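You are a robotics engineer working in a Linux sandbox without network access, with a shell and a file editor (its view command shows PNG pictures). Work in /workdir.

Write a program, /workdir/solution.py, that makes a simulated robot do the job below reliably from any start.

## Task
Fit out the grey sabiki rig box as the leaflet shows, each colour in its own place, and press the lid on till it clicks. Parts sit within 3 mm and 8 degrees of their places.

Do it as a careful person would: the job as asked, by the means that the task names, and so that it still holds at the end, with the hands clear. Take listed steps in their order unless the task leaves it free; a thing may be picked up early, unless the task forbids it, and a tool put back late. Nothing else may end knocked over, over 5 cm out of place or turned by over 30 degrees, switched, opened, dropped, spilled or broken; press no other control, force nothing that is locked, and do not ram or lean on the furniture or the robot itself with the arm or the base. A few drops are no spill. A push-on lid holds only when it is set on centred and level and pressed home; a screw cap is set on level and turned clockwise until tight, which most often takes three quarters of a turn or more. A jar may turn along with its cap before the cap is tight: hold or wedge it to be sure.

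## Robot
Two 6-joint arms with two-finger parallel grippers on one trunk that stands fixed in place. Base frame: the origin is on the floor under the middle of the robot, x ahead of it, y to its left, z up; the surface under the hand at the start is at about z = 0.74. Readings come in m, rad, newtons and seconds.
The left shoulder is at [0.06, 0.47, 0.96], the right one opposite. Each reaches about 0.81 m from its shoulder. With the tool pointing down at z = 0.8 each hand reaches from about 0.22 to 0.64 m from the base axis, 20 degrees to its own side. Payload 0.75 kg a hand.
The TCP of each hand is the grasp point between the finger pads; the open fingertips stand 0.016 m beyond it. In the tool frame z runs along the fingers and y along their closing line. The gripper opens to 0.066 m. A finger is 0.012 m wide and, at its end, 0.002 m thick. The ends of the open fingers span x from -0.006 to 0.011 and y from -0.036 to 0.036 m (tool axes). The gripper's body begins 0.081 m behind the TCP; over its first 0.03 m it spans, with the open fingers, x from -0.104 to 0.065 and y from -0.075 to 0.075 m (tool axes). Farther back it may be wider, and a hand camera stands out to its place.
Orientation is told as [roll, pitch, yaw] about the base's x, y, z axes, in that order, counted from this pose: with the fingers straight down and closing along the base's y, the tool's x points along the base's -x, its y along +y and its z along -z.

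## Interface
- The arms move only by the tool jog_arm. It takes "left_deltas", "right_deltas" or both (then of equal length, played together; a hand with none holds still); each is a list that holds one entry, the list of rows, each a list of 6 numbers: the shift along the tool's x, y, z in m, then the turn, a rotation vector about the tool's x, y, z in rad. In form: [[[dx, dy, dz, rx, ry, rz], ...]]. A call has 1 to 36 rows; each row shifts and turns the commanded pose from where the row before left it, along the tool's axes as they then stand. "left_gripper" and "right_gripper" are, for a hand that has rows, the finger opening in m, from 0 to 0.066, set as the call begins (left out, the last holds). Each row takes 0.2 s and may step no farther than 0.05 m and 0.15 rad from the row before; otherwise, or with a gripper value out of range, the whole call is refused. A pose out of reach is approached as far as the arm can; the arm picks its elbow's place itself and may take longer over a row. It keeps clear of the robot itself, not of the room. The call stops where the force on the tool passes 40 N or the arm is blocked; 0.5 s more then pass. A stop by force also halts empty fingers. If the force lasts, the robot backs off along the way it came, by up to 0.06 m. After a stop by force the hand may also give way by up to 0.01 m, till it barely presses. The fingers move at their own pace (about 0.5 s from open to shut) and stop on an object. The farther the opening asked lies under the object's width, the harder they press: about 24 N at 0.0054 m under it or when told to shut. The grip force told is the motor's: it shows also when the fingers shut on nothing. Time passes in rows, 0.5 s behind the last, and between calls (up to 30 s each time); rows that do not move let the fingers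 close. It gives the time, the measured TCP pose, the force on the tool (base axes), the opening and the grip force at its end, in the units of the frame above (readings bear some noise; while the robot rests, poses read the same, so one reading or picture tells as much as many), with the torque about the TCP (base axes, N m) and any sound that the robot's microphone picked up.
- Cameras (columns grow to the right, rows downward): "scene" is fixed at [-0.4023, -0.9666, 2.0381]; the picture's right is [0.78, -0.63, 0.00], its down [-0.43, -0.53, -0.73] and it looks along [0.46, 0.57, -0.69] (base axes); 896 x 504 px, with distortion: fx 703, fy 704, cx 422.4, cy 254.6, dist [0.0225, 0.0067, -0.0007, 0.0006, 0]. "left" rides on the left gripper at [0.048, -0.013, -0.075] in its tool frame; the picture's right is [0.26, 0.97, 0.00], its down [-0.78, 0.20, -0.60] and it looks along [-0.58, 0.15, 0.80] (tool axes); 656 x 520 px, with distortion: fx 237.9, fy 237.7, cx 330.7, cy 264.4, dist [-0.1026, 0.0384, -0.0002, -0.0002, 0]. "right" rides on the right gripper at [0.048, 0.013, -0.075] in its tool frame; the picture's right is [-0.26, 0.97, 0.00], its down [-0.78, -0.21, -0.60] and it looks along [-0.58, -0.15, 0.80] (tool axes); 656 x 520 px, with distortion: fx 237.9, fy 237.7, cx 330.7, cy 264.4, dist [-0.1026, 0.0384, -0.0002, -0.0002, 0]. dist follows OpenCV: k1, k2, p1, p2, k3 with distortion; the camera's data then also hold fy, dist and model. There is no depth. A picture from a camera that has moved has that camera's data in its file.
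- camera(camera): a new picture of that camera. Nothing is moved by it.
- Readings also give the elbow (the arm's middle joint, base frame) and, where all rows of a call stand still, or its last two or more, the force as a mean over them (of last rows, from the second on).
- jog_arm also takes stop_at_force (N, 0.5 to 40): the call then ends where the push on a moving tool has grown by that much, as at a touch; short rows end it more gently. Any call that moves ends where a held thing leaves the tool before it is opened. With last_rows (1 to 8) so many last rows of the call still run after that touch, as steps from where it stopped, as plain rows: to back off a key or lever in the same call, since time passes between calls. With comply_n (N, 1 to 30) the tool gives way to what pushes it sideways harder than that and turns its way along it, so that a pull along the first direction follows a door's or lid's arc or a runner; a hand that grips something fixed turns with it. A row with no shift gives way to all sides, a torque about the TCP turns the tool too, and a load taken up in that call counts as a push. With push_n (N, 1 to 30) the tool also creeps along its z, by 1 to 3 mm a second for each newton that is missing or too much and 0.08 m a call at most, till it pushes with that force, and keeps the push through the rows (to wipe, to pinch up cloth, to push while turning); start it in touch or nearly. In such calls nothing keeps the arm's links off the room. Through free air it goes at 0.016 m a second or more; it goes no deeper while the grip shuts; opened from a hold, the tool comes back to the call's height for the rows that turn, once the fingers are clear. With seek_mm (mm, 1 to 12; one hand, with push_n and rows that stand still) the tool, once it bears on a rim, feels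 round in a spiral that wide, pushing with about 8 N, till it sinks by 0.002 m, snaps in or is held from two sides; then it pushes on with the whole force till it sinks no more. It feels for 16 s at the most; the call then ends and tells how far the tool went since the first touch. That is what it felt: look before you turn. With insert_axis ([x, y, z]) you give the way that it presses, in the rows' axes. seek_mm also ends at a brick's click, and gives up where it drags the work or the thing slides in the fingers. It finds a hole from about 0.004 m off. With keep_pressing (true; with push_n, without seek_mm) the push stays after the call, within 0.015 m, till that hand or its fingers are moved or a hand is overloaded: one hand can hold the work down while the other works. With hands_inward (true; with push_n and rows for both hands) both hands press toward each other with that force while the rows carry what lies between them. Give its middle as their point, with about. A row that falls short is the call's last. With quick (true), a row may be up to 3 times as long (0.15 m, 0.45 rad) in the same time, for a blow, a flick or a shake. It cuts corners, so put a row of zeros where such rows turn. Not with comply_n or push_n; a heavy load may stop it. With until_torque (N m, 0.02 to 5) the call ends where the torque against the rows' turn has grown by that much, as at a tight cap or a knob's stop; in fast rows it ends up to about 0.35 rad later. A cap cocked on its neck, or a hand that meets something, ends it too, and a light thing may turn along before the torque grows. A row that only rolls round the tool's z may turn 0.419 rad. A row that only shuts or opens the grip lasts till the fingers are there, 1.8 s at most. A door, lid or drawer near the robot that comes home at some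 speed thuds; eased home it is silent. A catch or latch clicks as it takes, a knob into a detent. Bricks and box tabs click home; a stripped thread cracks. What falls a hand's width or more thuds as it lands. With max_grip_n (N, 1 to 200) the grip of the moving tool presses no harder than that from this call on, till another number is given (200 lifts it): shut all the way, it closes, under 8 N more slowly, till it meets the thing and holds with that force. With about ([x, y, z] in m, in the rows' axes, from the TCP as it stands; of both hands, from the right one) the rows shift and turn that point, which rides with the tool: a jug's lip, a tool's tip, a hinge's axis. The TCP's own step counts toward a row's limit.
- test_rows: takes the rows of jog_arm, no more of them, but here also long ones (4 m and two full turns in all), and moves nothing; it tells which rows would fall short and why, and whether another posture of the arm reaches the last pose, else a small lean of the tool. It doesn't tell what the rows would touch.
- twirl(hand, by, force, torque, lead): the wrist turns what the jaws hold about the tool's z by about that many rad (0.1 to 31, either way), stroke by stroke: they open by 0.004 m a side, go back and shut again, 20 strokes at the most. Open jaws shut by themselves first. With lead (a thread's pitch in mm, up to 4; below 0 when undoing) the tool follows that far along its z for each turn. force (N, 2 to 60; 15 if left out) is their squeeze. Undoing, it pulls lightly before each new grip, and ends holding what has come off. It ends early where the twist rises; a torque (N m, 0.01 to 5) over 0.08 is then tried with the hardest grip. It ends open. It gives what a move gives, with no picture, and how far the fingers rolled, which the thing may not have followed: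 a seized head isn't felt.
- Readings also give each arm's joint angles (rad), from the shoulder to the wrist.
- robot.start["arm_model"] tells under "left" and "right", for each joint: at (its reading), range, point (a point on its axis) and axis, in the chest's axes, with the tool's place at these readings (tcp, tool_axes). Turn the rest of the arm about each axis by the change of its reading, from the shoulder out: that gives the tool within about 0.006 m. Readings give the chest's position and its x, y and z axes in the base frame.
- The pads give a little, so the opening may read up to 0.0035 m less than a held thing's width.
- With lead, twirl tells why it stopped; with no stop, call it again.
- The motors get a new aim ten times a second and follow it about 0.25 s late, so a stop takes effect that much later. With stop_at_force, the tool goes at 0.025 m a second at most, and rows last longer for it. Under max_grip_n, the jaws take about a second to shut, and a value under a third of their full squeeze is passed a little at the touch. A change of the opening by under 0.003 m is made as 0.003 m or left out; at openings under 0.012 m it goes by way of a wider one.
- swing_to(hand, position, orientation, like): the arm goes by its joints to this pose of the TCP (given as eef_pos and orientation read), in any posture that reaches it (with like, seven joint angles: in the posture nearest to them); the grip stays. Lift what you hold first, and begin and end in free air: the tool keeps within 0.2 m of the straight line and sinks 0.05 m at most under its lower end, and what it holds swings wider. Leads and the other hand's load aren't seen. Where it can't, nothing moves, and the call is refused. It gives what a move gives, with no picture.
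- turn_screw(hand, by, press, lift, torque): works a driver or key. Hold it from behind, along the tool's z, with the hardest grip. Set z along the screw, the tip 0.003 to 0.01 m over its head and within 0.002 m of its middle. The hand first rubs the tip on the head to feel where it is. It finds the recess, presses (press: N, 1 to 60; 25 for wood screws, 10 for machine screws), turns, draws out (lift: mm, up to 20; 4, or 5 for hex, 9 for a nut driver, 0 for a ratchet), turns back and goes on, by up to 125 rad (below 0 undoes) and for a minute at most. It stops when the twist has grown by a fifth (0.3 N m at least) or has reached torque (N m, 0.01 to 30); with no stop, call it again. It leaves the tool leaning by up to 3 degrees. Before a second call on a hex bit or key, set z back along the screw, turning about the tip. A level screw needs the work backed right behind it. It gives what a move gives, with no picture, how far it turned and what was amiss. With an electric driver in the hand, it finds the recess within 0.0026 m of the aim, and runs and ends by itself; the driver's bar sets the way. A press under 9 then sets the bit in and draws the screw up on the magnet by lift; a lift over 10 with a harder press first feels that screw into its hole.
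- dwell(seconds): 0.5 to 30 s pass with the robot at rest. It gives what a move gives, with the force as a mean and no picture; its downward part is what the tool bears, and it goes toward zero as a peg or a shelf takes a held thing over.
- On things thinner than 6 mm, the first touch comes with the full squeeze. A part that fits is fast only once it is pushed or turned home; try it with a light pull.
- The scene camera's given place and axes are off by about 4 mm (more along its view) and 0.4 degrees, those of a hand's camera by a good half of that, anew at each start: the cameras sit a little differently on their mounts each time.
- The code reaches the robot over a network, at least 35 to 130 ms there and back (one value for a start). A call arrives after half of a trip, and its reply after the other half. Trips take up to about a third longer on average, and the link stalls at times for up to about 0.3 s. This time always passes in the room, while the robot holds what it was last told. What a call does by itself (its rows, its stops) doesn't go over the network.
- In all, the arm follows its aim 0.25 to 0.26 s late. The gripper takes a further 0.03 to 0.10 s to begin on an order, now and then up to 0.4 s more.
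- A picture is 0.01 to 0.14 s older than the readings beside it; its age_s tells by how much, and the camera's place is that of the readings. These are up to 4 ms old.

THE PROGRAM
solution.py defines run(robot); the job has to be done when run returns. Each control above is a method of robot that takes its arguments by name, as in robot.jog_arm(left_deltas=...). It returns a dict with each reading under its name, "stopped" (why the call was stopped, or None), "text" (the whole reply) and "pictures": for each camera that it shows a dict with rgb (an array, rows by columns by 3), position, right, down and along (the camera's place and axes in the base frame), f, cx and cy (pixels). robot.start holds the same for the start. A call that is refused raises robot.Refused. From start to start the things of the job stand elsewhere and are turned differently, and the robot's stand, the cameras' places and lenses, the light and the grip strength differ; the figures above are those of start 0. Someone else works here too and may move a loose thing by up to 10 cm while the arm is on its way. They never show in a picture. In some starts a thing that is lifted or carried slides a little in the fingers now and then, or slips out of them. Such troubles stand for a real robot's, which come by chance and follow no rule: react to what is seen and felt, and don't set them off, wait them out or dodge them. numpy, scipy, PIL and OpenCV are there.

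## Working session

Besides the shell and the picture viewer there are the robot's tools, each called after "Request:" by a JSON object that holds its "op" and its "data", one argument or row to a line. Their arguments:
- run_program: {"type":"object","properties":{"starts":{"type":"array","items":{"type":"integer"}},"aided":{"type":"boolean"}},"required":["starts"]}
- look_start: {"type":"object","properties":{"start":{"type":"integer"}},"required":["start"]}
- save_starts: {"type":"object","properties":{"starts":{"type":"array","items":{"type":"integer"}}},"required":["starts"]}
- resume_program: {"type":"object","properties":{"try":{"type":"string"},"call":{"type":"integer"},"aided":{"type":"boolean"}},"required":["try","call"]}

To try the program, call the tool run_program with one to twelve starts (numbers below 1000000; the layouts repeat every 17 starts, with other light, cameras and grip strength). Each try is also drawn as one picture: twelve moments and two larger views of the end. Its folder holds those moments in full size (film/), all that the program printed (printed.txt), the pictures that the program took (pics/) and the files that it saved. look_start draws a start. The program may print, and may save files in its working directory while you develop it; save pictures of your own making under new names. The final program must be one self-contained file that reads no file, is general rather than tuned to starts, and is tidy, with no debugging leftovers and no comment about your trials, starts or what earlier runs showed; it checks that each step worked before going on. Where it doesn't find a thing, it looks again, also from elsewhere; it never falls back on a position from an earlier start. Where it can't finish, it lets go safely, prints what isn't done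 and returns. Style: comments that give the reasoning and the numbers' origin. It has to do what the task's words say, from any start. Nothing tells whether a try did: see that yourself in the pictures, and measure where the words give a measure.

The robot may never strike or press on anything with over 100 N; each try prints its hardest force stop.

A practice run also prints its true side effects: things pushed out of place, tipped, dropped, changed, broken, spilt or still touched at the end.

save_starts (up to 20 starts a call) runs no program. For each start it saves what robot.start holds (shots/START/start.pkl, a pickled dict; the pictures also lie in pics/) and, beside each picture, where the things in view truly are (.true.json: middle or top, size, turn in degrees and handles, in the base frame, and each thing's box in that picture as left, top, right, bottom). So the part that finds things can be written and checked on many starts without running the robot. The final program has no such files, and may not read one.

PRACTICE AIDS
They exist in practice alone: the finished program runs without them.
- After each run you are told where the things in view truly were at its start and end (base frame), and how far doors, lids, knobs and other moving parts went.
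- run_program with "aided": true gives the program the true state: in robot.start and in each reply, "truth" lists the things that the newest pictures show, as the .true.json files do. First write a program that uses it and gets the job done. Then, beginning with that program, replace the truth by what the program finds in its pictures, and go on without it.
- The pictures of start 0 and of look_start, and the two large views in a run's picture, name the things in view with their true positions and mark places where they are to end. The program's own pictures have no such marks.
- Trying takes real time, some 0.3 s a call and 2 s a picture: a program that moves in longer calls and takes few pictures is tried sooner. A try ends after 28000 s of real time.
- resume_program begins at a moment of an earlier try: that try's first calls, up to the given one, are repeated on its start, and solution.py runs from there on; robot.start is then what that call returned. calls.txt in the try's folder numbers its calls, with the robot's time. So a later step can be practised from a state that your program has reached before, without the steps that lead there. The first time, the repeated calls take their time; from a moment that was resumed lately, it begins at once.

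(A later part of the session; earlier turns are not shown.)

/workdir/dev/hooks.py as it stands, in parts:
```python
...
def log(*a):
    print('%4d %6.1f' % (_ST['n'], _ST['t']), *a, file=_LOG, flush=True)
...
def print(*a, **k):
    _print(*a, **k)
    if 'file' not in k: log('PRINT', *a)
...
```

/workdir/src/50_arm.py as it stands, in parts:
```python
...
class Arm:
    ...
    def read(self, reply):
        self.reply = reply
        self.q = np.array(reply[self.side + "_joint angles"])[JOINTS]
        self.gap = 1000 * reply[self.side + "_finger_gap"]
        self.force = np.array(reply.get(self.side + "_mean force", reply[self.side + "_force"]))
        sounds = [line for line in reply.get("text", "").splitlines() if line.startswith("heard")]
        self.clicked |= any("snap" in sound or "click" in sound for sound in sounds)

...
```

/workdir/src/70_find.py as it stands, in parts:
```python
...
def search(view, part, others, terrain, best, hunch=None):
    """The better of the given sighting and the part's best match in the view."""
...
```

```bash
cd /workdir && cat src/20_vision.py src/70_find.py
```

```text
# ------------------------------------------------------------------ pictures

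class View:
    """A picture with its lens and the pose of its camera (columns: right, down, along)."""

    def __init__(self, picture):
        self.rgb = np.asarray(picture["rgb"])[:, :, :3].astype(np.float32)
        self.size = np.array(self.rgb.shape[1::-1])
        self.focal = np.array([picture["f"], picture.get("fy", picture["f"])])
        self.middle = np.array([picture["cx"], picture["cy"]])
        self.lens = np.array(picture.get("dist", np.zeros(5)), float)
        axes = np.array([picture["right"], picture["down"], picture["along"]], float).T
        self.told = pose(1000 * np.array(picture["position"]), squared_up(axes))
        self.pose = self.told
        self.hand = []          # the bodies that ride with the camera and hide part of its picture

    @property
    def eye(self):
        return self.pose[:3, 3]

    def _distort(self, flat):
        k1, k2, p1, p2, k3 = self.lens
        x, y = flat[..., 0], flat[..., 1]
        r = x * x + y * y
        gain = 1 + r * (k1 + r * (k2 + r * k3))
        return np.stack([x * gain + 2 * p1 * x * y + p2 * (r + 2 * x * x),
                         y * gain + p1 * (r + 2 * y * y) + 2 * p2 * x * y], -1)

    def pixels(self, points):
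        local = (points - self.eye) @ self.pose[:3, :3]
        return self._distort(local[..., :2] / np.maximum(local[..., 2:], 1.0)) * self.focal + self.middle

    def rays(self, pixels):
        seen = (np.asarray(pixels, float) - self.middle) / self.focal
        flat = seen.copy()
        for _ in range(12):
            flat += 0.8 * (seen - self._distort(flat))
        return unit(np.concatenate([flat, np.ones_like(flat[..., :1])], -1) @ self.pose[:3, :3].T)

    def at_height(self, pixels, z):
        rays = self.rays(pixels)
        return self.eye + rays * (z - self.eye[2]) / np.minimum(rays[..., 2:], -1e-6)

    def shows(self, pixels, margin=3):
        inside = (pixels > margin) & (pixels < (self.size - 1 - margin).astype(np.float32))
        return inside[..., 0] & inside[..., 1]

    def colours(self, pixels):
        return lookup(self.rgb, pixels)

    @functools.lru_cache(maxsize=5)
    def slopes(self, blur):
        """Gradients in x and y of the blurred picture, and that picture."""
        soft = cv2.GaussianBlur(self.rgb, (0, 0), blur)
        return cv2.Sobel(soft, -1, 1, 0, scale=0.125), cv2.Sobel(soft, -1, 0, 1, scale=0.125), soft


def lookup(image, pixels):
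    """Bilinear samples of an image at pixel positions of any shape."""
    pixels = np.asarray(pixels, np.float32)
    flat = pixels.reshape(-1, 2)
    padded = np.zeros((len(flat) // 512 * 512 + 512, 2), np.float32)
    padded[:len(flat)] = flat
    found = cv2.remap(image, padded.reshape(-1, 512, 2), None, cv2.INTER_LINEAR, borderMode=cv2.BORDER_REPLICATE)
    return found.reshape(len(padded), -1)[:len(flat)].reshape(pixels.shape[:-1] + image.shape[2:])


DARK = 12.0     # grey levels added before ratios are taken, so that grain in the shadows is no edge
GLOOM = (50, 42, 35)
SHADOW = 0.6    # the hand's shadow takes up to half of the light off a part


class Edges:
    """The visible edge points of some bodies, each with the change of colour expected across it.

    Colour changes are ratios, so they hold under any brightness and colour cast. With 'shadow',
    either side may also lie in a shadow that deep (a logarithm), such as the hand casts on a part.
    """

    def __init__(self, view, bodies, others, most=1200, side=1.2, shun=(), shadow=0.0):
        points, runs, lots = [], [], []
        for body in bodies:
            shape = body.shape
            facing = ((carry(inverse(body.pose), view.eye) - shape.points) * shape.normals).sum(-1) > 0
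            rows = np.flatnonzero((facing[0] != facing[1]) | (facing[0] & shape.sharp))
            points.append(carry(body.pose, shape.points[rows]))
            runs.append(shape.runs[rows] @ body.pose[:3, :3].T)
            lots.append(shape.lots[rows])
        points, runs, lots = map(np.concatenate, (points, runs, lots))
        pixels = view.pixels(points)
        along = view.pixels(points + runs) - pixels
        length = np.linalg.norm(along, axis=1)
        inside = view.shows(pixels) & ((points - view.eye) @ view.pose[:3, 2] > 10)
        # About one point in 2 px is all that holds news; about half of those picked turn out hidden.
        pitch = max(2.0, np.minimum(length[inside], 8).sum() / (2 * most))
        rows = np.flatnonzero(inside & (lots < length / pitch))
        everything = list(bodies) + list(others) + list(shun)
        distance = np.linalg.norm(points[rows] - view.eye, axis=1)
        rows = rows[cast(everything, view.eye, unit(points[rows] - view.eye))[0] > distance - 0.4]
        across = unit(along[rows])[:, ::-1] * [1, -1]
        _, colour, owner = cast(everything, view.eye, view.rays(
            np.concatenate([pixels[rows] + side * across, pixels[rows] - side * across])))
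        change = np.subtract(*np.split(np.log(colour + DARK), 2))
        size = np.linalg.norm(change, axis=1)
        keep = size > 0.12
        if shun:
            # Beside a finger the finger's own outline would be taken for the edge.
            probes = np.concatenate([pixels[rows] + (side + 3) * across, pixels[rows] - (side + 3) * across])
            keep &= (cast(shun, view.eye, view.rays(probes))[2] < 0).reshape(2, -1).all(0)
        rows = rows[keep]
        self.view, self.points, self.runs, self.size = view, points[rows], runs[rows], size[keep]
        changes = [unit(change)]
        if shadow:
            # The side of a neighbouring part may be all but black in the gap between the two.
            neighbour = (owner >= len(bodies)) & np.array([body.loose for body in everything])[owner]
            gloomy = np.subtract(*np.split(np.log(np.where(neighbour[:, None], GLOOM, colour) + DARK), 2))
            changes += [0.88 * unit(change - shadow), 0.88 * unit(change + shadow), unit(gloomy)]
        self.changes = np.stack(changes, 1)[keep].astype(np.float32)

    def __len__(self):
        return len(self.points)

    def in_picture(self, motion, pivot):
        """Pixels, their derivatives by a step about the pivot, and the directions across the edges."""
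        points = carry(motion, self.points)
        pixels = self.view.pixels(points)
        by_shift = np.stack([self.view.pixels(points + 0.1 * axis) - pixels for axis in (X, Y, Z)], -1) / 0.1
        by_turn = np.cross((points - pivot)[:, None], by_shift)
        across = unit(np.einsum("nij,nj->ni", by_shift, self.runs @ motion[:3, :3].T))[:, ::-1] * [1, -1]
        return pixels, np.concatenate([by_shift, by_turn], -1), across

    def response(self, pixels, across, blur):
        """How much the picture at pixels (points x trials x 2) looks like each edge, from 0 to 1, and the raw slope."""
        gx, gy, soft = (np.ascontiguousarray(lookup(image, pixels).swapaxes(1, 2)) for image in self.view.slopes(blur))
        nx, ny = across.T.astype(np.float32)[:, :, None, None]
        slope = gx * nx + gy * ny
        scale = np.float32(2.5 * np.hypot(blur, 0.8)) / (soft + DARK)       # from a blurred step's slope to its height
        wanted = np.maximum((self.changes @ (slope * scale)).max(1), 0)
        total = ((gx * gx + gy * gy) * scale * scale).sum(1)
        # An edge of another direction or another colour change counts for little.
        strength = wanted * wanted * wanted / (total + 1e-4)
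        half = np.minimum(0.25 * self.size, 0.25).astype(np.float32)[:, None]
        return strength ** 2 / (strength ** 2 + half ** 2) * self.view.shows(pixels, 1), (self.changes @ slope).max(1)

    def measure(self, motion, pivot, reach):
        """Across each point: its derivatives by a step, and the offsets (px) and strengths of the three best edges."""
        pixels, slopes, across = self.in_picture(motion, pivot)
        offsets = np.arange(-np.ceil(reach) - 1, np.ceil(reach) + 2)
        strength, slope = self.response(pixels[:, None] + offsets[:, None] * across[:, None], across,
                                        0.8 if reach < 7 else 1.5)
        before, here, after = slope[:, :-2], slope[:, 1:-1], slope[:, 2:]
        strength = strength[:, 1:-1] * ((here > before) & (here >= after))
        place = (offsets[1:-1] + 0.5 * (before - after) / np.minimum(before + after - 2 * here, -1e-6)).clip(-99, 99)
        best = np.argsort(-strength, axis=1)[:, :3]
        return (np.einsum("ni,nij->nj", across, slopes),
                np.take_along_axis(place, best, 1), np.take_along_axis(strength, best, 1))


class Match:
    """Outcome of a fit: the pose, its covariance, and the share of the expected edges that was seen."""

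    def __init__(self, where, cov, score, count):
        self.pose, self.cov, self.score, self.count = where, cov, score, count


RANDOM = np.random.default_rng(0)


def rough_steps(edges, pivot, cov, blurs, keep):
    """The best few steps from a random search within the covariance, narrowed down blur by blur."""
    values, vectors = np.linalg.eigh(cov)
    root = vectors * np.sqrt(values.clip(0))
    pixels, slopes, across = edges.in_picture(np.eye(4), pivot)
    moves = (slopes @ root).astype(np.float32)
    sway = np.sqrt((moves ** 2).sum(1).mean(0)) + 1e-6          # px moved per standard deviation
    trials = RANDOM.normal(size=(int(np.clip(2 * sway @ sway, 900, 5000)), 6))
    trials[0] = 0
    for blur in blurs:
        places = pixels[:, None].astype(np.float32) + (moves @ trials.T.astype(np.float32)).transpose(0, 2, 1)
        score = edges.response(places, across, blur)[0].mean(0) - 0.004 * (trials ** 2).sum(1)
        ranked = trials[np.argsort(-score)]
        best = []
        for trial in ranked[:200]:
            if len(best) < 6 and all(np.linalg.norm((trial - b) * sway) > 1.5 * blur for b in best):
                best.append(trial)
        jitter = RANDOM.normal(size=(len(best), 60, 6)) * np.minimum(0.6 * blur / sway, 0.6)
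        jitter[:, 0] = 0
        trials = (np.array(best)[:, None] + jitter).reshape(-1, 6)
    return [root @ b for b in best[:keep]]


def refine(edge_sets, frame, step, cov, reaches, prior=None):
    """Fit the pose of a frame that carries the edges, seen in one view or several, starting a step away from it."""
    information = np.linalg.inv(cov)
    prior = frame if prior is None else prior
    now = nudged(frame, step)
    normal, score, count = information, 0.0, sum(map(len, edge_sets))
    if count < 8:
        return Match(now, cov, score, count)
    for reach in reaches:
        found = [edges.measure(now @ inverse(frame), now[:3, 3], reach) for edges in edge_sets if len(edges)]
        jacobian, place, strength = map(np.concatenate, zip(*found))
        off, step = difference(now, prior), np.zeros(6)
        for width in np.geomspace(reach / 2, max(reach / 5, 0.7), 6):
            miss = place - (jacobian @ step)[:, None]
            weight = strength * np.exp(-0.5 * (miss / width) ** 2)
            weight /= weight.sum(1, keepdims=True) + 0.25
            # Neighbouring points share their errors: together they count as 1 px each, not a fraction.
            scale = 1 / max(width, 1.0) ** 2
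            normal = information + scale * jacobian.T @ (weight.sum(1)[:, None] * jacobian)
            step = np.linalg.solve(normal, scale * jacobian.T @ (weight * place).sum(1) - information @ off)
        score = (strength * np.exp(-0.5 * (place - (jacobian @ step)[:, None]) ** 2)).max(1).mean()
        now = nudged(now, step)
    return Match(now, np.linalg.inv(normal), score, count)


def sway_px(edges, pivot, cov):
    """How far the edges may lie off in the picture (root mean square, px)."""
    slopes = edges.in_picture(np.eye(4), pivot)[1]
    return np.sqrt(np.einsum("nij,jk,nik->n", slopes, cov, slopes).mean())


def align(view, bodies, others, frame, cov, **options):
    """Match of the frame that carries the bodies; the bodies themselves are left where they are."""
    edges = Edges(view, bodies, others, 500, **options)
    if len(edges) < 8:
        return Match(frame, cov, 0.0, 0)
    sway = sway_px(edges, frame[:3, 3], cov)
    steps = [np.zeros(6)]
    if sway > 3:
        blurs = [blur for blur in (8.0, 5.0, 3.0, 1.5) if blur < sway / 2.5] or [1.5]
        coarse = Edges(view, bodies, others, 200, side=max(blurs[0] / 1.5, 1.2), **options)
        if len(coarse) >= 8:
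            steps += rough_steps(coarse, frame[:3, 3], cov, blurs + [1.5], 3)
    reaches = (8, 4) if sway > 3 else (5,)
    return max((refine([edges], frame, step, cov, reaches) for step in steps), key=lambda m: m.score)


def fit_body(view, body, others, cov, shun=()):
    """Match of one body near its pose."""
    rough = align(view, [body], others, body.pose, cov, shun=shun, shadow=SHADOW)
    edges = Edges(view, [Body(body.shape, rough.pose)], others, shun=shun, shadow=SHADOW)
    return refine([edges], rough.pose, np.zeros(6), cov, (4, 2.5), prior=body.pose)


def fit_in_stereo(views, body, others, cov):
    """Match of one body in views from several sides, which tell its distance far better than its size in one does."""
    where = body.pose
    for reaches in ((8, 4), (4, 2.5)):
        edge_sets = [Edges(view, [Body(body.shape, where)], others, shun=view.hand, shadow=SHADOW) for view in views]
        match = refine(edge_sets, where, np.zeros(6), cov, reaches, prior=body.pose)
        where = match.pose
    return match


def fit_camera(view, bodies, others, frame, cov, shun=()):
    """Correct the view's pose by bodies that are known to stand still.

    The camera rides on the frame, as do the shunned bodies (the fingers and what they hold);
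    all are moved. Returns the match of the frame.
    """
    def ride(world_motion):
        back = inverse(world_motion)
        view.pose = back @ view.pose
        for body in shun:
            body.pose = back @ body.pose
        return back

    now = ride(align(view, bodies, others, frame, cov, shun=shun).pose @ inverse(frame)) @ frame
    edges = Edges(view, bodies, others, 1500, shun=shun)
    match = refine([edges], now, np.zeros(6), cov, (4, 2.5), prior=now @ inverse(frame) @ now)
    match.pose = ride(match.pose @ inverse(now)) @ now
    return match


# ------------------------------------------------------------------ finding things

def locate_kit(view, kit):
    """The kit's pose in the base frame from the scene camera, or None. The view is left in kit axes."""
    # It lies within the arms' reach on the table, whose top is at 740 mm, and faces the robot.
    seeds = [pose((450, y, 740 - TABLE_Z), rotation(Z * yaw * DEG)) for y in (0, -90, 90) for yaw in range(-30, 31, 10)]
    view.pose = view.told
    best = max((align(view, [Body(kit.shape, seed)], [], seed, spread((60, 60, 5), (0.3, 0.3, 4))) for seed in seeds),
               key=lambda match: match.score)
    view.pose = inverse(best.pose) @ view.told
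    if fit_camera(view, [kit], [], np.eye(4), spread(6, 0.5)).score < 0.25:
        return None
    return view.told @ inverse(view.pose)


def locate_easel(view, kit):
    """The leaflet's easel, which stands somewhere behind the board, or None."""
    best = max((fit_body(view, Body(EASEL, pose((165, y, TABLE_Z + 1))), [kit], spread((25, 40, 0.5), (0.1, 0.3, 6)))
                for y in (-120, -40, 40, 120)), key=lambda match: match.score)
    return Body(EASEL, best.pose) if best.score > 0.35 else None


class Tints:
    """Tells how much the pixels of a view look like a colour, in the light that the kit is seen in."""

    PITCH = 4       # px between the rays that sample the known bodies

    def __init__(self, view, bodies):
        columns, rows = (np.arange((self.PITCH - 1) / 2, size, self.PITCH) for size in view.size)
        pixels = np.stack(np.meshgrid(columns, rows), -1).reshape(-1, 2)
        _, colour, owner = cast(bodies + view.hand, view.eye, view.rays(pixels))
        board = (colour == BOARD).all(1)
        self.gain = np.median(view.colours(pixels[board]) / BOARD, 0) if board.sum() > 30 else np.ones(3)
        self.logs = np.log(cv2.GaussianBlur(view.rgb, (0, 0), 0.7) + DARK)

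        def as_picture(values):
            return cv2.resize(values.reshape(len(rows), len(columns), -1).astype(np.float32), tuple(view.size))

        # Nothing is to be looked for on the fingers, or on the leaflet with its pictures of the parts.
        hidden = np.array([body.shape is EASEL for body in bodies] + [True] * len(view.hand) + [False])[owner]
        self.free = 1 - cv2.dilate(as_picture(hidden), np.ones((7, 7)))
        self.known = as_picture(colour)
        self.explained = cv2.dilate(self.like(self.known), np.ones((5, 5)))

    def like(self, colour):
        wanted = np.log(np.minimum(self.gain * colour, 255) + DARK).astype(np.float32)
        ratio = self.logs - wanted
        shade = ratio.mean(-1)
        tint = ((ratio - shade[..., None]) ** 2).sum(-1)
        # Shadows and side faces are darker by up to half; strong colours vary the most in their tint.
        width = 0.04 + 0.25 * wanted.std(-1)
        return (1 + tint / width ** 2 + ((shade + 0.25) / 0.5) ** 2) ** -3 * self.free

    def odds(self, colour):
        """From 0 to 1, how much better the colour accounts for each pixel than the known bodies do."""
        like = self.like(colour)
        # In the grey box, a darker or lighter grey may be mere light and shade.
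        kin = (unit(self.known) @ unit(np.array(colour, float)) > 0.998) & (max(colour) < 150)
        return (like / (like + np.maximum(self.explained, like * kin) + 0.01)).astype(np.float32)

    def pits(self):
        """From 0 to 1, how much each pixel lies in a small dark patch that the known bodies do not account for."""
        seen, known = (cv2.morphologyEx(logs.mean(-1), cv2.MORPH_BLACKHAT, np.ones((31, 31))).clip(0, 0.5) / 0.5
                       for logs in (self.logs, np.log(self.known + DARK)))
        return 0.7 * seen * (1 - 0.7 * cv2.dilate(known, np.ones((5, 5)))) * self.free      # weaker evidence than a colour


def resting(body, shift, yaw, footing):
    """The covariance of a body at rest. One camera hardly tells its distance or how it is tipped; its footing does."""
    lean, height = footing
    reach = np.abs(body.shape.corners @ body.pose[:2, :3].T).max(0)     # a long body cannot tip without one end rising
    return spread((shift, shift, height), (*np.minimum(lean, 3 * height / reach[::-1] / DEG), yaw))


def fit_at_rest(view, part, where, others, shift, yaw, footing):
    body = Body(part.shape, where)
    return fit_body(view, body, others, resting(body, shift, yaw, footing), view.hand)


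def outline_scores(view, odds, corners):
    """How well outlines, each given by a set of corners, enclose a patch of high odds."""
    pixels = view.pixels(corners)
    ways = np.array([level(angle)[:2] for angle in range(0, 360, 30)])
    rim = np.take_along_axis(pixels, (pixels @ ways.T).argmax(1)[..., None], 1)
    rim = np.concatenate([rim, (rim + np.roll(rim, 1, 1)) / 2], 1)
    middle = rim.mean(1, keepdims=True)
    inside = np.mean([lookup(odds, middle + share * (rim - middle)).mean(1) for share in (0.85, 0.7, 0.4)], 0)
    outside = lookup(odds, middle + 1.15 * (rim - middle) + 2 * unit(rim - middle)).mean(1)
    return (inside - 0.5 * outside) * (view.shows(rim).mean(1) > 0.7)


def patch_scores(view, odds, patches, poses):
    return np.mean([outline_scores(view, odds, patch @ np.swapaxes(poses[:, :3, :3], 1, 2) + poses[:, None, :3, 3])
                    for patch in patches], 0)


def guesses(view, part, rest, odds, patches, terrain, grid):
    """Scores and poses of the part at rest, at any point of the grid, whose patches best match the odds."""
    middle = carry(rest, patches[len(patches) // 2].mean(0))
    rest = pose(-middle * [1, 1, 0]) @ rest         # so that it spins about that patch
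    spots = np.c_[grid, terrain.under(grid, 5)]
    pixels = view.pixels(spots + middle * Z)
    in_view = view.shows(pixels) & (unit(spots - view.eye) @ view.pose[:3, 2] > 0.4) & (spots[:, 2] < 60)
    blobs = cv2.GaussianBlur(odds, (0, 0), 4) - 0.7 * cv2.blur(odds, (45, 45))
    spots = spots[np.argsort(-lookup(blobs, pixels) * in_view)[:200]]
    turns = np.array(part.distinct(spins(Z, 48 if part.shape.radius > 40 else 24) @ rest))
    poses = products(np.array([pose(spot) for spot in spots]), turns)
    poses = poses[terrain.room(poses, part.shape.points[::len(part.shape.points) // 40], 0) > -5]
    if not len(poses):
        return
    scores = patch_scores(view, odds, patches, poses)
    scores -= 0.2 * (poses[:, 2, 3] - rest[2, 3] > FLOOR_Z + 1)         # few things come to rest on top of others
    least = max(0.15, 0.6 * scores.max())
    for _ in range(3):
        if scores.max() > least:
            best = poses[scores.argmax()]
            yield scores.max(), best
            scores[np.linalg.norm(poses[:, :3, 3] - best[:3, 3], axis=1) < 10] = 0


def label_vote(view, part, where):
    """From -1 to 1, how well the side that faces the camera shows the part's label the right way round."""
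    eye = carry(inverse(where), view.eye)
    if part.label is None or abs(eye[0]) < part.half[0] + 0.2 * np.linalg.norm(eye):
        return 0.0
    up, across = np.meshgrid(np.arange(-22, 22, 0.5), np.arange(-10, 10, 0.5))
    face = np.stack([np.full_like(up, part.half[0]), across, up], -1) * [np.sign(eye[0]), np.sign(eye[0]), 1]
    patch = view.colours(view.pixels(carry(where, face))).mean(-1)
    return float(cv2.matchTemplate(patch, part.label, cv2.TM_CCOEFF_NORMED).max())


def tell_apart(view, part, others, where, footing):
    """The best match among the poses in which the part would fill about the same space."""
    matches = [fit_at_rest(view, part, alike, others, 1.5, 2, footing) for alike in part.look_alikes(where)]
    return max(matches, key=lambda m: m.count * (m.score - 0.3 + 0.5 * label_vote(view, part, m.pose)))


def all_guesses(view, part, terrain, tints, hunch):
    """Scores, poses and footings: in the part's berths and at rest anywhere else, or only at and around a hunch."""
    rests = []
    for rest in part.rests:
        if not any(np.abs((np.abs(rest[2, :3]) - np.abs(other[2, :3])) @ part.half) < 2 for other in rests):
            rests.append(rest)
    berths = [berth.pose for berth in part.relays] + [part.place] * (part.host is None or part.host.pose is not None)
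    berths = [(where, SLOTTED) for where in berths if terrain.under(where[:3, 3], 0) < where[2, 3] + 12 * (part.host is not None)]
    grid = np.mgrid[-260:260:3, -480:480:3].reshape(2, -1).T
    if hunch:
        berths = [(hunch.pose, hunch.footing)]
        grid = grid[np.linalg.norm(grid - hunch.pose[:2, 3], axis=1) < 15 + part.shape.radius]
    for colour, patches in part.keys:
        odds = tints.pits() if colour is None else tints.odds(colour)
        for where, footing in berths:
            score = patch_scores(view, odds, patches, where[None])[0]
            # An upright white plate takes on the colour of what is around it, so its edges have to do.
            if hunch or score > 0.1 or score and np.array_equal(colour, WHITE):
                yield max(score, 0.1), where, footing
        for rest in rests:
            for score, where in guesses(view, part, rest, odds, patches, terrain, grid):
                yield score, where, LEVEL if where[2, 3] - rest[2, 3] < 1 else PERCHED


class Sighting:
    """A part that was searched for, scored by the sum of the shares of its edges and its colour that show."""

    SURE, LIKELY = 1.1, 0.7

    def __init__(self, where=None, footing=None, score=LIKELY):
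        self.pose, self.footing, self.score = where, footing, score


def search(view, part, others, terrain, best, hunch=None):
    """The better of the given sighting and the part's best match in the view."""
    for outline, where, footing in all_guesses(view, part, terrain, Tints(view, others), hunch):
        match = fit_at_rest(view, part, where, others, 3, 8, footing)
        if match.score > part.least_score - 0.15 and match.score + outline > best.score - 0.3:
            match = tell_apart(view, part, others, match.pose, footing)
            # The few edges of a part that would be mostly hidden are easily matched by chance.
            bare = len(Edges(view, [Body(part.shape, match.pose)], [])) + 1
            score = match.score + outline - max(0.6 - match.count / bare, 0)
            score -= 0.25 * sum(np.linalg.norm(match.pose[:3, 3] - spot_at) < 10 for spot_at in part.mirages)
            if match.score > part.least_score and match.count >= (12 if footing == SLOTTED else 20) and score > best.score:
                best = Sighting(match.pose, footing, score)
        if best.score > Sighting.SURE + 0.2 and not hunch:
            break
    return best
```

```bash
cd /workdir && (time timeout 560 python3 dev/fake.py 15) 2>&1 | tail -20; grep -a "== FIT\|PRINT\|review\|Trace\|FAKE" tmp/fake/log.txt | tail -60
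```

```text
Not done: the lid's click

real	2m1.185s
user	1m35.165s
sys	0m28.568s
  28   52.4 FAKE released sinker rack (-1.9 0.4 -0.5 | 0.0 0.2 0.1)
  31   55.6 == FIT sinker rack True (-1.8 0.4 -0.1 | -0.1 -0.1 0.1)
  40   77.8 FAKE released 16 mm sinker (-0.1 -0.2 -0.9 | -0.2 0.4 0.1)
  43   81.2 == FIT 16 mm sinker True (-0.4 -0.5 -0.0 | -0.8 1.1 0.0)
  52  102.0 FAKE released 14 mm sinker (-0.1 -0.6 -1.0 | 0.3 -0.3 -0.1)
  55  105.4 == FIT 14 mm sinker True (0.0 -0.3 -0.0 | 2.0 -0.0 0.0)
  64  126.8 FAKE released 12 mm sinker (-0.9 0.0 -0.9 | -0.2 -0.1 -0.0)
  67  130.2 == FIT 12 mm sinker True (-0.5 0.3 -0.0 | -0.1 -0.6 0.0)
  76  151.0 FAKE released 10 mm sinker (-0.0 0.1 -1.2 | 0.1 -0.3 -0.1)
  79  154.4 == FIT 10 mm sinker True (0.2 0.1 0.0 | 1.0 0.0 0.0)
  89  177.8 FAKE released long divider (90.0 -249.6 -8.4 | -0.5 0.4 0.2)
 105  208.8 FAKE released long divider (-4.4 -0.6 -29.6 | -2.4 2.2 0.1)
 108  213.4 == FIT long divider True (-0.7 0.1 -0.0 | 0.1 -3.8 -0.2)
 120  245.6 FAKE released short divider (-2.1 0.7 -1.2 | 0.2 -0.1 -0.2)
 123  249.0 == FIT short divider True (-2.0 0.7 0.0 | 0.5 0.3 -0.2)
 135  283.6 FAKE released short divider (-2.8 -0.4 -4.9 | -0.5 0.3 -0.1)
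 138  287.0 == FIT short divider True (-2.1 1.2 0.0 | 5.1 -1.6 -0.4)
 150  319.8 FAKE released snap carton (-2.0 -1.2 -13.9 | -1.0 0.8 0.3)
 155  329.2 == FIT snap carton True (0.0 0.0 0.0 | 0.0 0.0 0.0)
 166  360.0 FAKE released pink bead tube (0.3 -0.2 -0.8 | -0.0 -0.7 -0.4)
 169  363.4 == FIT pink bead tube True (-0.2 -0.3 -0.0 | -0.7 0.8 -0.0)
 180  392.8 FAKE released green bead tube (-0.2 0.1 -2.3 | 0.5 0.2 0.3)
 183  396.2 == FIT green bead tube True (0.0 -0.0 -0.0 | 0.4 -0.4 -0.1)
 193  423.8 FAKE released purple winder (0.3 29.9 -0.3 | 0.1 -0.0 -0.0)
 207  461.2 FAKE released purple winder (0.5 0.4 -2.8 | -0.4 0.4 -0.2)
 210  464.8 == FIT purple winder True (0.5 0.5 -0.0 | 0.0 0.0 0.1)
 221  495.4 FAKE released blue winder (0.5 0.2 -0.1 | -0.2 0.1 0.3)
 224  499.0 == FIT blue winder True (0.3 0.1 -0.1 | -0.3 -0.0 0.2)
 234  525.2 FAKE released teal winder (0.5 -1.7 -0.0 | -0.0 -0.1 0.1)
 237  528.8 == FIT teal winder True (0.6 -2.0 0.0 | -0.6 0.0 -0.1)
 246  550.0 FAKE released green winder (0.3 -0.8 -0.8 | -0.6 -0.3 0.2)
 249  553.6 == FIT green winder True (-0.1 -0.8 0.0 | -0.7 -0.1 0.2)
 258  573.2 FAKE released yellow winder (0.1 0.5 -0.4 | 0.0 -0.4 0.0)
 261  576.8 == FIT yellow winder True (0.0 0.4 -0.1 | -0.2 0.0 0.3)
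 271  602.6 FAKE released orange winder (-0.5 -0.5 -0.8 | -0.1 -0.3 -0.2)
 274  606.4 == FIT orange winder True (-0.3 -0.5 -0.0 | 0.0 0.1 -0.3)
 283  625.8 FAKE released red winder (-0.3 0.2 -1.1 | 0.0 0.2 0.2)
 286  629.4 == FIT red winder True (-0.2 0.3 0.0 | 0.3 0.0 0.4)
 292  638.6    review S0.84 S0.74 S0.73 S0.72 S0.69 S0.31 S0.80 S0.82 S0.23 S0.78 S0.78 S0.73 S0.76 S0.79 S0.79 S0.81 S0.75 S0.79
 301  663.6 FAKE released lid (-0.2 0.4 -1.4 | 0.0 0.0 0.1)
 304  667.2 == FIT lid True (-0.2 0.4 0.1 | 0.0 0.3 0.1)
 323  711.6 PRINT Not done: the lid's click
```

```bash
cd /workdir && awk '$1>=80 && $1<=108' tmp/fake/log.txt | cut -c1-230; echo; awk '$1>=139 && $1<=155' tmp/fake/log.txt | cut -c1-230
```

```text
  80  158.8     land  l at [-229.2  274.9  243.9] off (0.4 -0.3 0.3 | -0.0 -0.0 -0.0) lag [ 1  7  2 -4  5  4] sag [-1  5 11 -1  1  1] F [0, 0, 0] gap 24.0
  80  158.8   travel l [-230.  275.  244.] z [ 0.01 -0.03 -1.  ] q [ 0.53 -0.24  2.03  0.    1.35  0.53]
  81  165.0     land  r at [  80.1 -314.3   78. ] off (0.1 -0.6 0.2 | 0.0 -0.0 0.0) lag [ 1  4  3 -3  3  0] sag [ 0  5 10  0 -1 -2] F [0, 0, 0] gap 17.0
  81  165.0   travel r [  80. -314.   78.] z [ 0.    0.61 -0.79] q [ 0.14  1.02  0.77  0.74  1.41 -1.54]
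  82  165.0    look r score 0.79  news (-7.7 0.8 -1.7 | 1.6 -1.3 0.8) off (-7.6 0.2 -1.5 | 1.7 -1.3 0.8)
  82  165.0    see long divider True 0.86/252 moved (0.0 -0.1 0.0 | 0.0 0.0 -0.1) at [  80.  -250.1   16. ] (2, 0.15)
  83  168.4     move  r at [  79.5 -312.8   36.4] off (-0.4 1.0 0.4 | 0.0 0.0 0.0) lag [-1  3  5 -2  2  1] sag [-1  5  9  0 -1 -3] F [0, 0, 0] gap 17.0
  84  169.4     fingers r 0.0 -> 1.8 N 0 {'max_grip_n': 200}
  85  169.4    look r score 0.82  news (0.6 -0.3 0.6 | -0.0 -0.1 0.0) off (-0.4 0.6 -1.8 | -0.0 0.2 0.1)
  85  169.4    see long divider True 0.76/55 moved (-0.9 -1.4 -0.1 | 0.3 -0.1 -0.1) at [  79.1 -251.5   15.9] (2, 0.15)
  85  169.4  berth (array([  80., -250.,   16.]), np.False_)
  86  173.0     land  r at [  81.  -310.3   67.9] off (1.0 1.2 5.7 | 0.1 -0.5 -0.1) lag [-1 45 -1 -3  2  4] sag [-1  5  9  0 -1 -3] F [0, 0, 0] gap 1.8
  86  173.0   travel r [  80. -312.   62.] z [ 0.   0.6 -0.8] q [ 0.15  1.09  0.63  0.7   1.46 -1.47]
  87  173.0    look r score 0.80  news (-0.0 0.5 0.4 | 0.0 -0.1 0.0) off (1.0 1.7 6.2 | 0.1 -0.6 -0.0)
  87  173.0    load 0.17 0.82/108  from grip (-0.3 0.2 0.8 | 0.3 -0.1 -0.1) at [  81.1 -247.5   49.4]
  88  176.2     move  r at [  80.5 -312.3   41.7] off (0.1 -0.1 -1.0 | -0.1 0.1 0.1) lag [ 2  9 -6 -4  6  4] sag [ 0  4  8  1 -1 -1] F [0, 0, 0] gap 1.8
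  88  176.2    passes (0.0 0.0 7.5 | 0.0 0.0 0.0) True part off (-0.0 -0.1 6.4 | -0.1 0.1 0.1)
  89  177.8     move  r at [  79.3 -312.3   33. ] off (-1.1 -0.1 -1.8 | 0.0 0.1 0.1) lag [ 0  1 13 -2 -2 -4] sag [ 0  4  8  1 -1 -1] F [0, 0, 0] gap 1.8
  89  177.8    passes (0.0 0.0 -0.5 | 0.0 0.0 0.0) True part off (-1.3 -0.1 -2.3 | 0.0 0.1 0.1)
  89  177.8   GO_IN long divider True height 0 relay
  89  177.8 FAKE released long divider (90.0 -249.6 -8.4 | -0.5 0.4 0.2)
  90  178.8     fingers r 17.0 -> 17.0 N 0 {}
  91  181.4     move  r at [  78.4 -312.7   65.2] off (-0.2 -0.3 0.4 | -0.1 -0.1 0.0) lag [ 0 41 20  3 -7 -6] sag [ 0  4  8  1 -1 -1] F [0, 0, 0] gap 17.0
  91  181.4  pick long divider ('right', 107, 3.0)
  92  184.0     land  r at [  80.7 -328.9   82.2] off (0.7 -0.3 4.4 | 0.0 -0.4 -0.0) lag [ 2 44 -3 -3  4  3] sag [ 0  4  8  1 -1 -1] F [0, 0, 0] gap 17.0
  92  184.0   travel r [  80. -329.   78.] z [ 0.    0.61 -0.79] q [ 0.12  1.06  0.64  0.7   1.49 -1.48]
  93  184.0    look r score 0.83  news (-0.0 -0.2 -0.7 | 0.0 0.2 0.0) off (0.7 -0.5 3.7 | 0.1 -0.2 0.0)
  93  184.0    see long divider True 0.82/199 moved (-1.2 0.2 -0.0 | 0.1 -0.5 0.2) at [  78.8 -249.8   16. ] (2, 0.15)
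  94  187.4     move  r at [  78.4 -328.3   34.3] off (-0.6 0.2 -1.6 | -0.1 0.1 0.0) lag [-2  5  2 -3  2  1] sag [ 0  4  6  0  0 -1] F [0, 0, 0] gap 17.0
  95  188.4     fingers r 0.0 -> 1.8 N 0 {'max_grip_n': 200}
  96  188.4    look r score 0.77  news (-0.2 0.2 0.3 | -0.0 0.0 -0.0) off (-0.9 0.4 -2.2 | -0.1 0.2 0.1)
  96  188.4    see long divider True 0.62/34 moved (-0.3 -2.0 -0.1 | 0.4 -0.1 -0.8) at [  78.5 -251.7   15.9] (2, 0.15)
  96  188.4  berth (array([-11.,   0.,  20.]), np.True_)
  97  194.6     land  r at [-11.2 -76.4  83.5] off (-0.2 -0.2 0.4 | 0.0 -0.0 0.0) lag [-2 41  8 -2  0 -1] sag [ 0  4  6  0  0 -1] F [0, 0, 0] gap 1.8
  97  194.6   travel r [-11. -76.  83.] z [-0.    0.56 -0.83] q [ 0.59  1.13  0.49  0.56  1.33 -1.01]
  98  194.6    look r score 0.81  news (1.3 0.8 0.4 | -0.1 -0.1 0.1) off (1.1 0.5 0.7 | -0.0 -0.1 0.1)
  98  194.6    load 0.17 0.85/82  from grip (0.3 1.0 0.9 | -0.6 -0.2 0.3) at [-11.   -0.1  60.8]
  99  196.4     land  r at [-10.5 -75.9  73. ] off (-0.1 0.4 1.7 | 0.1 -0.1 -0.0) lag [-2 40  5 -2  0  1] sag [ 0  2  9  1 -1 -2] F [0, 0, 0] gap 1.8
 100  196.4    look r score 0.82  news (-0.2 -0.2 -0.4 | -0.1 0.1 0.0) off (-0.3 0.2 1.4 | 0.1 -0.1 0.0)
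 100  196.4    load 0.17 0.88/83  from grip (0.2 0.4 0.8 | -0.2 -0.3 0.4) at [-10.7  -0.7  49.5]
 100  196.4   lined up part off (0.3 -0.7 29.5 | -2.7 -0.3 -0.3)
 101  200.6     move  r at [-10.5 -77.5  60.7] off (0.0 -1.2 -3.1 | -0.2 0.2 -0.0) lag [ 1  3  8 -3  0 -1] sag [ 0  1 10  1 -2 -2] F [0, 0, 0] gap 1.8
 101  200.6    passes (0.0 -0.9 20.5 | -2.8 0.0 0.0) True part off (-0.1 -2.2 17.2 | -3.0 0.2 -0.0)
 102  202.8     move  r at [-10.6 -73.3  59.5] off (-0.1 -0.2 -1.2 | -0.2 0.1 -0.0) lag [-2  5 11  2 -1  4] sag [ 0  1 10  1 -2 -2] F [0, 0, 0] gap 1.8
 102  202.8    passes (0.0 2.2 17.5 | -2.8 0.0 0.0) True part off (-0.1 2.0 16.0 | -3.0 0.1 -0.0)
 103  205.8     move  r at [-11.4 -73.5  49.2] off (-0.9 -0.4 -4.0 | -0.2 0.2 0.0) lag [ 0  5 12 -1 -3 -2] sag [ 0  1 10  1 -2 -2] F [0, 0, 0] gap 1.8
 103  205.8    passes (0.0 2.2 10.0 | -2.8 0.0 0.0) True part off (-1.1 1.8 5.8 | -3.0 0.2 0.0)
 104  207.6     move  r at [-14.4 -79.3  15.5] off (-3.9 -3.3 -26.0 | -1.3 1.9 0.0) lag [ 1  6  7 -2  1 -1] sag [ 0  1 10  1 -2 -2] F [0, 0, 0] gap 1.8
 104  207.6    passes (0.0 0.5 2.0 | 0.0 0.0 0.0) True part off (-4.5 -3.3 -25.7 | -1.3 1.9 0.0)
 105  208.8     move  r at [-14.8 -78.4  14.8] off (-4.3 -2.0 -24.3 | -1.2 1.8 0.1) lag [-1  6  3 -3  2  1] sag [ 0  1 10  1 -2 -2] F [0, 0, 0] gap 1.8
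 105  208.8    passes (0.0 0.0 -0.5 | 0.0 0.0 0.0) True part off (-5.1 -2.4 -26.3 | -1.2 1.8 0.1)
 105  208.8   GO_IN long divider True height 0 final
 105  208.8 FAKE released long divider (-4.4 -0.6 -29.6 | -2.4 2.2 0.1)
 106  209.8     fingers r 17.0 -> 17.0 N 0 {}
 107  213.4     move  r at [-15.4 -79.   69.5] off (-0.4 -0.5 0.4 | -0.1 -0.1 0.1) lag [ 0 38 23  3 -6 -8] sag [ 0  1 10  1 -2 -2] F [0, 0, 0] gap 17.0
 108  213.4    look r score 0.80  news (0.2 0.3 0.7 | 0.1 -0.0 -0.1) off (-0.2 -0.2 1.1 | -0.0 -0.1 0.0)
 108  213.4    confirm long divider 0.50/232 0.51/194 0.48/266 0.45/267 0.52/204 moved (-0.7 0.1 -0.0 | 0.1 -3.8 -0.2) (2, 0.15)
 108  213.4 == FIT long divider True (-0.7 0.1 -0.0 | 0.1 -3.8 -0.2)
 108  213.4  pick short divider ('left', 93, 3.0)

 139  291.4     land  r at [-120.2 -206.2   90.6] off (-0.8 0.7 -0.3 | -0.0 0.1 0.0) lag [ 3  5  3  3  2 -4] sag [-1  5  9  0 -2 -3] F [0, 0, 0] gap 42.4
 139  291.4   travel r [-119. -207.   91.] z [ 0.37  0.09 -0.92] q [ 0.76  0.39  1.74 -0.22  0.8  -2.42]
 140  291.4    look r score 0.76  news (0.4 -0.2 0.4 | 0.0 -0.1 -0.0) off (-0.4 0.5 0.1 | -0.0 -0.0 -0.0)
 140  291.4    see snap carton True 0.83/76 moved (0.0 0.1 0.0 | -0.0 -0.0 -0.2) at [-111.9 -205.    24. ] (0.3, 0.1)
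 140  291.4    search again snap carton 1.73 [-111.9 -205.    24. ] z[-0.  0.  1.] x[-0.22  0.97 -0.  ] (0.3, 0.1)
 141  294.8     move  r at [-119.4 -207.1   48.8] off (-0.0 -0.4 -0.4 | 0.0 -0.0 -0.0) lag [ 2  4  5  2 -1 -4] sag [ 0  5 10  0 -2 -2] F [0, 0, 0] gap 42.4
 142  295.8     fingers r 0.0 -> 27.6 N 0 {'max_grip_n': 8}
 143  295.8    look r score 0.77  news (-0.0 -0.3 0.3 | -0.0 -0.0 -0.0) off (-0.1 -0.8 -0.8 | -0.0 0.0 -0.0)
 143  295.8    see snap carton True 0.84/50 moved (0.1 -0.7 0.0 | 0.2 0.1 -0.0) at [-111.8 -205.7   24. ] (1, 0.1)
 143  295.8  berth (array([-31.5, -90.5,  28. ]), np.True_)
 145  309.2     land  r at [-31.2 -97.9  97.2] off (-0.5 -0.4 2.5 | 0.1 -0.1 0.0) lag [ 2 35 16 -3 -4 -1] sag [ 0  5 10  0 -2 -2] F [0, 0, 0] gap 27.6
 145  309.2   travel r [-31. -97.  95.] z [ 0.    0.38 -0.92] q [0.63 1.04 0.56 0.4  1.43 2.2 ]
 146  309.2    look r score 0.74  news (1.0 0.9 -0.2 | 0.1 -0.1 -0.0) off (0.5 0.5 2.3 | 0.3 -0.2 -0.0)
 146  309.2    load 0.17 0.76/50  from grip (-0.0 0.0 0.2 | 0.1 0.4 0.4) at [-30.1 -88.8  72.5]
 147  312.4     move  r at [-30.3 -96.9  72. ] off (0.4 0.5 3.9 | 0.2 -0.3 0.1) lag [-2 35  6 -3  0 -1] sag [ 0  1 14  0 -4 -3] F [0, 0, 0] gap 27.6
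 148  315.6     move  r at [-32.5 -97.   55.7] off (-1.7 0.3 -9.9 | -0.5 0.8 0.1) lag [-1  7  2 -3  2  1] sag [ 0  1 14  0 -4 -3] F [0, 0, 0] gap 27.6
 148  315.6    passes (0.8 1.0 15.5 | 0.0 0.0 0.0) True part off (-1.2 1.1 3.0 | -0.5 0.8 0.1)
 149  317.8     move  r at [-34.1 -99.3  43.6] off (-1.9 -1.0 -16.0 | -0.8 1.2 0.1) lag [ 2  7  0 -2  4  1] sag [ 0  1 14  0 -4 -3] F [0, 0, 0] gap 27.6
 149  317.8    passes (-0.6 0.0 7.0 | 0.0 0.0 0.0) True part off (-3.1 -1.3 -9.1 | -0.8 1.2 0.1)
 150  319.8     move  r at [-33.8 -99.3  38.4] off (-1.6 -0.9 -13.7 | -0.7 1.1 -0.0) lag [ 0  7  2 -3  2  2] sag [ 0  1 14  0 -4 -3] F [0, 0, 0] gap 27.6
 150  319.8    passes (-0.6 0.0 -0.5 | 0.0 0.0 0.0) True part off (-2.7 -1.2 -14.3 | -0.7 1.1 -0.0)
 150  319.8   GO_IN snap carton True height 0 final
 150  319.8 FAKE released snap carton (-2.0 -1.2 -13.9 | -1.0 0.8 0.3)
 151  320.8     fingers r 42.4 -> 42.4 N 0 {}
 152  324.0     move  r at [-34.  -99.6  84.3] off (0.4 0.1 1.9 | 0.1 -0.2 -0.0) lag [ 0 41 18  3 -6 -5] sag [ 0  1 14  0 -4 -3] F [0, 0, 0] gap 42.4
 153  324.0    look r score 0.72  news (0.4 0.1 0.4 | 0.1 -0.1 -0.0) off (0.8 0.2 2.3 | 0.2 -0.2 -0.1)
 154  329.2     land  r at [ -39.3 -148.3  134.7] off (-0.4 -0.2 1.9 | 0.1 -0.1 0.0) lag [-2 35 12  3 -2 -6] sag [ 0  1 14  0 -4 -3] F [0, 0, 0] gap 66.0
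 154  329.2   travel r [ -39. -148.  133.] z [ 0.26  0.   -0.97] q [ 0.73  0.83  0.8  -0.1   1.45  0.77]
 155  329.2    look r score 0.75  news (0.1 0.2 -0.8 | -0.0 0.1 -0.0) off (-0.3 -0.0 1.1 | 0.1 -0.0 0.0)
 155  329.2    confirm snap carton 0.53/76 0.64/76 0.65/76 0.60/90 0.54/76 0.24/103 0.45/108 0.41/159 0.40/146 0.56/95 S0.33 S0.34 S0.34 S0.43 S0.42 S0.34 S0.66 S0.34 S0.36 S0.42 S0.38 moved (0.0 0.0 0.0 | 0.0 0.0 0.0) (2, 0.15)
 155  329.2 == FIT snap carton True (0.0 0.0 0.0 | 0.0 0.0 0.0)
 155  329.2  pick pink bead tube ('left', 3462, 22.2)
```

```bash
cd /workdir && grep -an "GO_IN short\|FIT short" runs/016_start123/log.txt | cut -c1-200; cat dev/lg.sh; cat src/10_geom.py | head -80
```

```text
255: 136  315.3   GO_IN short divider True height 8.5 final
260: 139  318.3 == FIT short divider True (-1.8 -0.3 0.0 | 1.9 -2.5 -0.1)
290: 155  355.0   GO_IN short divider True height -0.5 final
295: 158  358.6 == FIT short divider True (-0.6 0.0 -0.0 | -1.3 -0.8 0.0)
#!/bin/bash
# lg.sh run start from to [pattern]
awk -v a=$3 -v b=$4 '$1+0>=a && $1+0<=b && $1 ~ /^[0-9]+$/' /workdir/runs/$1_start$2/log.txt | grep -E "${5:-.}" | cut -c1-230 | sed -E 's/  */ /g; s/np\.(int|float)64//g; s/^ ?([0-9]+) [0-9.]+ /\1 /; s/-0\.0/0/g; s/\b0\.0\b/0/g; s/\[ /[/g'
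import copy
import functools
import itertools

import cv2
import numpy as np
from scipy.optimize import linear_sum_assignment
from scipy.spatial.transform import Rotation

# ------------------------------------------------------------------ poses
# Lengths are millimetres and poses are 4 x 4 matrices throughout.

X, Y, Z = np.eye(3)
DEG = np.pi / 180


def unit(v):
    v = np.asarray(v, float)
    return v / np.maximum(np.linalg.norm(v, axis=-1, keepdims=True), 1e-12)


def rotation(vector):
    angle = np.linalg.norm(vector)
    if angle < 1e-12:
        return np.eye(3)
    x, y, z = np.asarray(vector) / angle
    k = np.array([[0, -z, y], [z, 0, -x], [-y, x, 0]])
    return np.eye(3) + np.sin(angle) * k + (1 - np.cos(angle)) * k @ k


def rotvec(matrix):
    return Rotation.from_matrix(matrix[:3, :3]).as_rotvec()


def pose(position=(0, 0, 0), axes=np.eye(3)):
    result = np.eye(4)
    result[:3, :3], result[:3, 3] = axes, position
    return result


def turn(vector):
    return pose(axes=rotation(vector))


def inverse(t):
    return pose(-t[:3, :3].T @ t[:3, 3], t[:3, :3].T)


def carry(t, points):
    return np.asarray(points, float) @ t[:3, :3].T + t[:3, 3]


def squared_up(axes):
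    u, _, vt = np.linalg.svd(axes)
    return u @ vt


def nudged(t, step):
    """The pose shifted by step[:3] and turned about its own origin by step[3:], both in outer axes."""
    return pose(t[:3, 3] + step[:3], rotation(step[3:]) @ t[:3, :3])


def difference(a, b):
    """The step that nudges pose b onto pose a."""
    return np.r_[a[:3, 3] - b[:3, 3], rotvec(a[:3, :3] @ b[:3, :3].T)]


def raised(t, height):
    return pose(t[:3, 3] + height * Z, t[:3, :3])


def spread(shift, angle, axes=np.eye(3), lever=np.zeros(3)):
    """Covariance of a step from standard deviations (mm, degrees) along the given axes.

    The lever leads from the point that the turns are about to the origin of what is stepped.
    """
    root = np.kron(np.eye(2), axes[:3, :3])
    root[:3, 3:] = np.cross(axes[:3, :3].T, lever).T
    root = root * np.r_[np.broadcast_to(shift, 3), np.broadcast_to(angle, 3) * DEG]
    return root @ root.T
```

```bash
cd /workdir && dev/lg.sh 016 123 126 140; cat > tmp/rev.py <<'E'
# how often did the shoulder reverse on the way down, and with what height error
import glob,re,numpy as np
rows=[]
for f in sorted(glob.glob('/workdir/runs/016_*/log.txt')+glob.glob('/workdir/runs/015_*/log.txt')):
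    L=open(f,errors='ignore').read().split('\n')
    for i,l in enumerate(L):
        if 'passes' in l and ' move ' in L[i-1]:
            m=re.search(r'off \((\S+) (\S+) (\S+) .*lag \[([^\]]*)\]',L[i-1]);lag=list(map(int,m.group(4).split()))
            rows.append((lag[1],float(m.group(3)),f[14:26],l.split()[0],'True' in l))
r=np.array([x[:2] for x in rows]);print(len(r),np.histogram(r[:,0],[-50,-10,0,5,10,15,20,25,30,50]))
print(np.percentile(r[:,1],[1,10,50,90,99]))
E
python3 tmp/rev.py
```

```text
127 land l at [-144.9 -19.1 76.5] off (0.3 0.9 -1.2 | 0.4 0.2 -0.2) lag [0 6 -1 -3 8 -2] sag [4 2 10 -7 -2 6] F [-0.1, -0.3, 0.6] gap 16.6
127 travel l [-145. -20. 78.] z [0.13 0. -0.99] q [1.07 0.81 1.08 09 1.23 -2.11]
128 look l score 0.69 news (-0.2 -0.7 -0.3 | 0.1 0 -0.1) off (0.1 0.2 -1.5 | 0.5 0.1 -0.3)
128 see short divider True 0.83/60 moved (-0.4 0 0 | 0.5 0.2 0.2) at [-140.4 -20. 17. ] (2, 0.15)
129 move l at [-145.6 -18.4 36.5] off (-0.1 1.9 -3.5 | 0.2 0.2 -0.1) lag [-1 7 8 -3 0 -2] sag [3 4 8 -7 1 4] F [-1.1, 1.3, 1.3] gap 16.6
130 fingers l 0 -> 1.8 N 33.2 {'max_grip_n': 200}
131 look l score 0.64 news (-0.3 -0.3 -0.5 | 0.1 0.1 -0.1) off (-2.8 0.2 -4.4 | 0.5 0.2 -0.4)
131 see short divider True 0.74/26 moved (-2.0 0.1 0 | 0.8 -0.1 1.3) at [-142.4 -20. 17. ] (2, 0.15)
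131 berth (array([-31.5, 6. , 21. ]), np.True_)
132 land l at [-36.2 7.3 74.8] off (-0.3 1.4 -4.7 | 0.2 0.5 -0.1) lag [3 10 5 2 2 -4] sag [3 4 8 -7 1 4] F [-4.5, 3.9, 0.1] gap 1.8
132 travel l [-36. 6. 79.] z [0.13 -0. -0.99] q [0.88 0.99 0.73 06 1.37 -2.33]
133 look l score 0.73 news (0.1 0.6 -0.3 | 0 0 0) off (-0.2 2.0 -5.0 | 0.1 0.5 -0.1)
133 load 0.17 0.79/37 from grip (-0.2 0 0 | 0 0.5 0) at [-30.5 8. 55.9]
134 move l at [-36.9 5.9 53.6] off (-1.4 -0.1 -2.0 | 0 0.3 0) lag [1 8 6 -5 2 -1] sag [2 6 11 -5 -1 2] F [1.3, -1.1, 1.1] gap 1.8
134 passes (1.5 -0.1 16.0 | 0 0 0) True part off (0 -0.1 14.0 | 0 0.3 0)
135 move l at [-36.9 6.5 51.9] off (-0.6 0.5 -1.3 | 0.2 0.3 0) lag [2 11 -2 1 11 -3] sag [2 6 11 -5 -1 2] F [-1.9, 1.8, 0.5] gap 1.8
135 passes (0.8 0 13.5 | 0 0 0) True part off (0 0.5 12.2 | 0.2 0.3 0)
136 move l at [-35.1 6.2 48. ] off (1.2 0.2 -0.1 | 0 -0.3 0) lag [2 7 3 -6 1 0] sag [2 6 11 -5 -1 2] F [-0.7, 1.1, 0.9] gap 1.8
136 passes (0.8 0 8.5 | 0 0 0) True part off (2.0 0.2 8.4 | 0 -0.3 0)
136 GO_IN short divider True height 8.5 final
137 fingers l 7.0 -> 7.7 N 0 {}
138 move l at [-37.2 2.4 74.6] off (1.4 -2.0 5.9 | -0.5 -0.2 0.1) lag [1 45 -1 -5 6 4] sag [2 6 11 -5 -1 2] F [0.5, 0.4, -1.6] gap 7.7
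139 look l score 0.71 news (0 -0.2 -0.5 | 0.1 0 0.1) off (1.4 -2.1 5.4 | -0.5 -0.1 0.1)
139 confirm short divider 0.86/50 0.86/51 0.87/46 0.83/46 0.85/52 moved (-1.8 -0.3 0 | 1.9 -2.5 -0.1) (2, 0.15)
139 == FIT short divider True (-1.8 -0.3 0 | 1.9 -2.5 -0.1)
139 pick short divider ('right', 0, 3.0)
1137 (array([ 24,  56, 197, 435, 262,  52,   4,   3,  97]), array([-50, -10,   0,   5,  10,  15,  20,  25,  30,  50]))
[-5.164 -2.7    0.     3.94  14.128]
```

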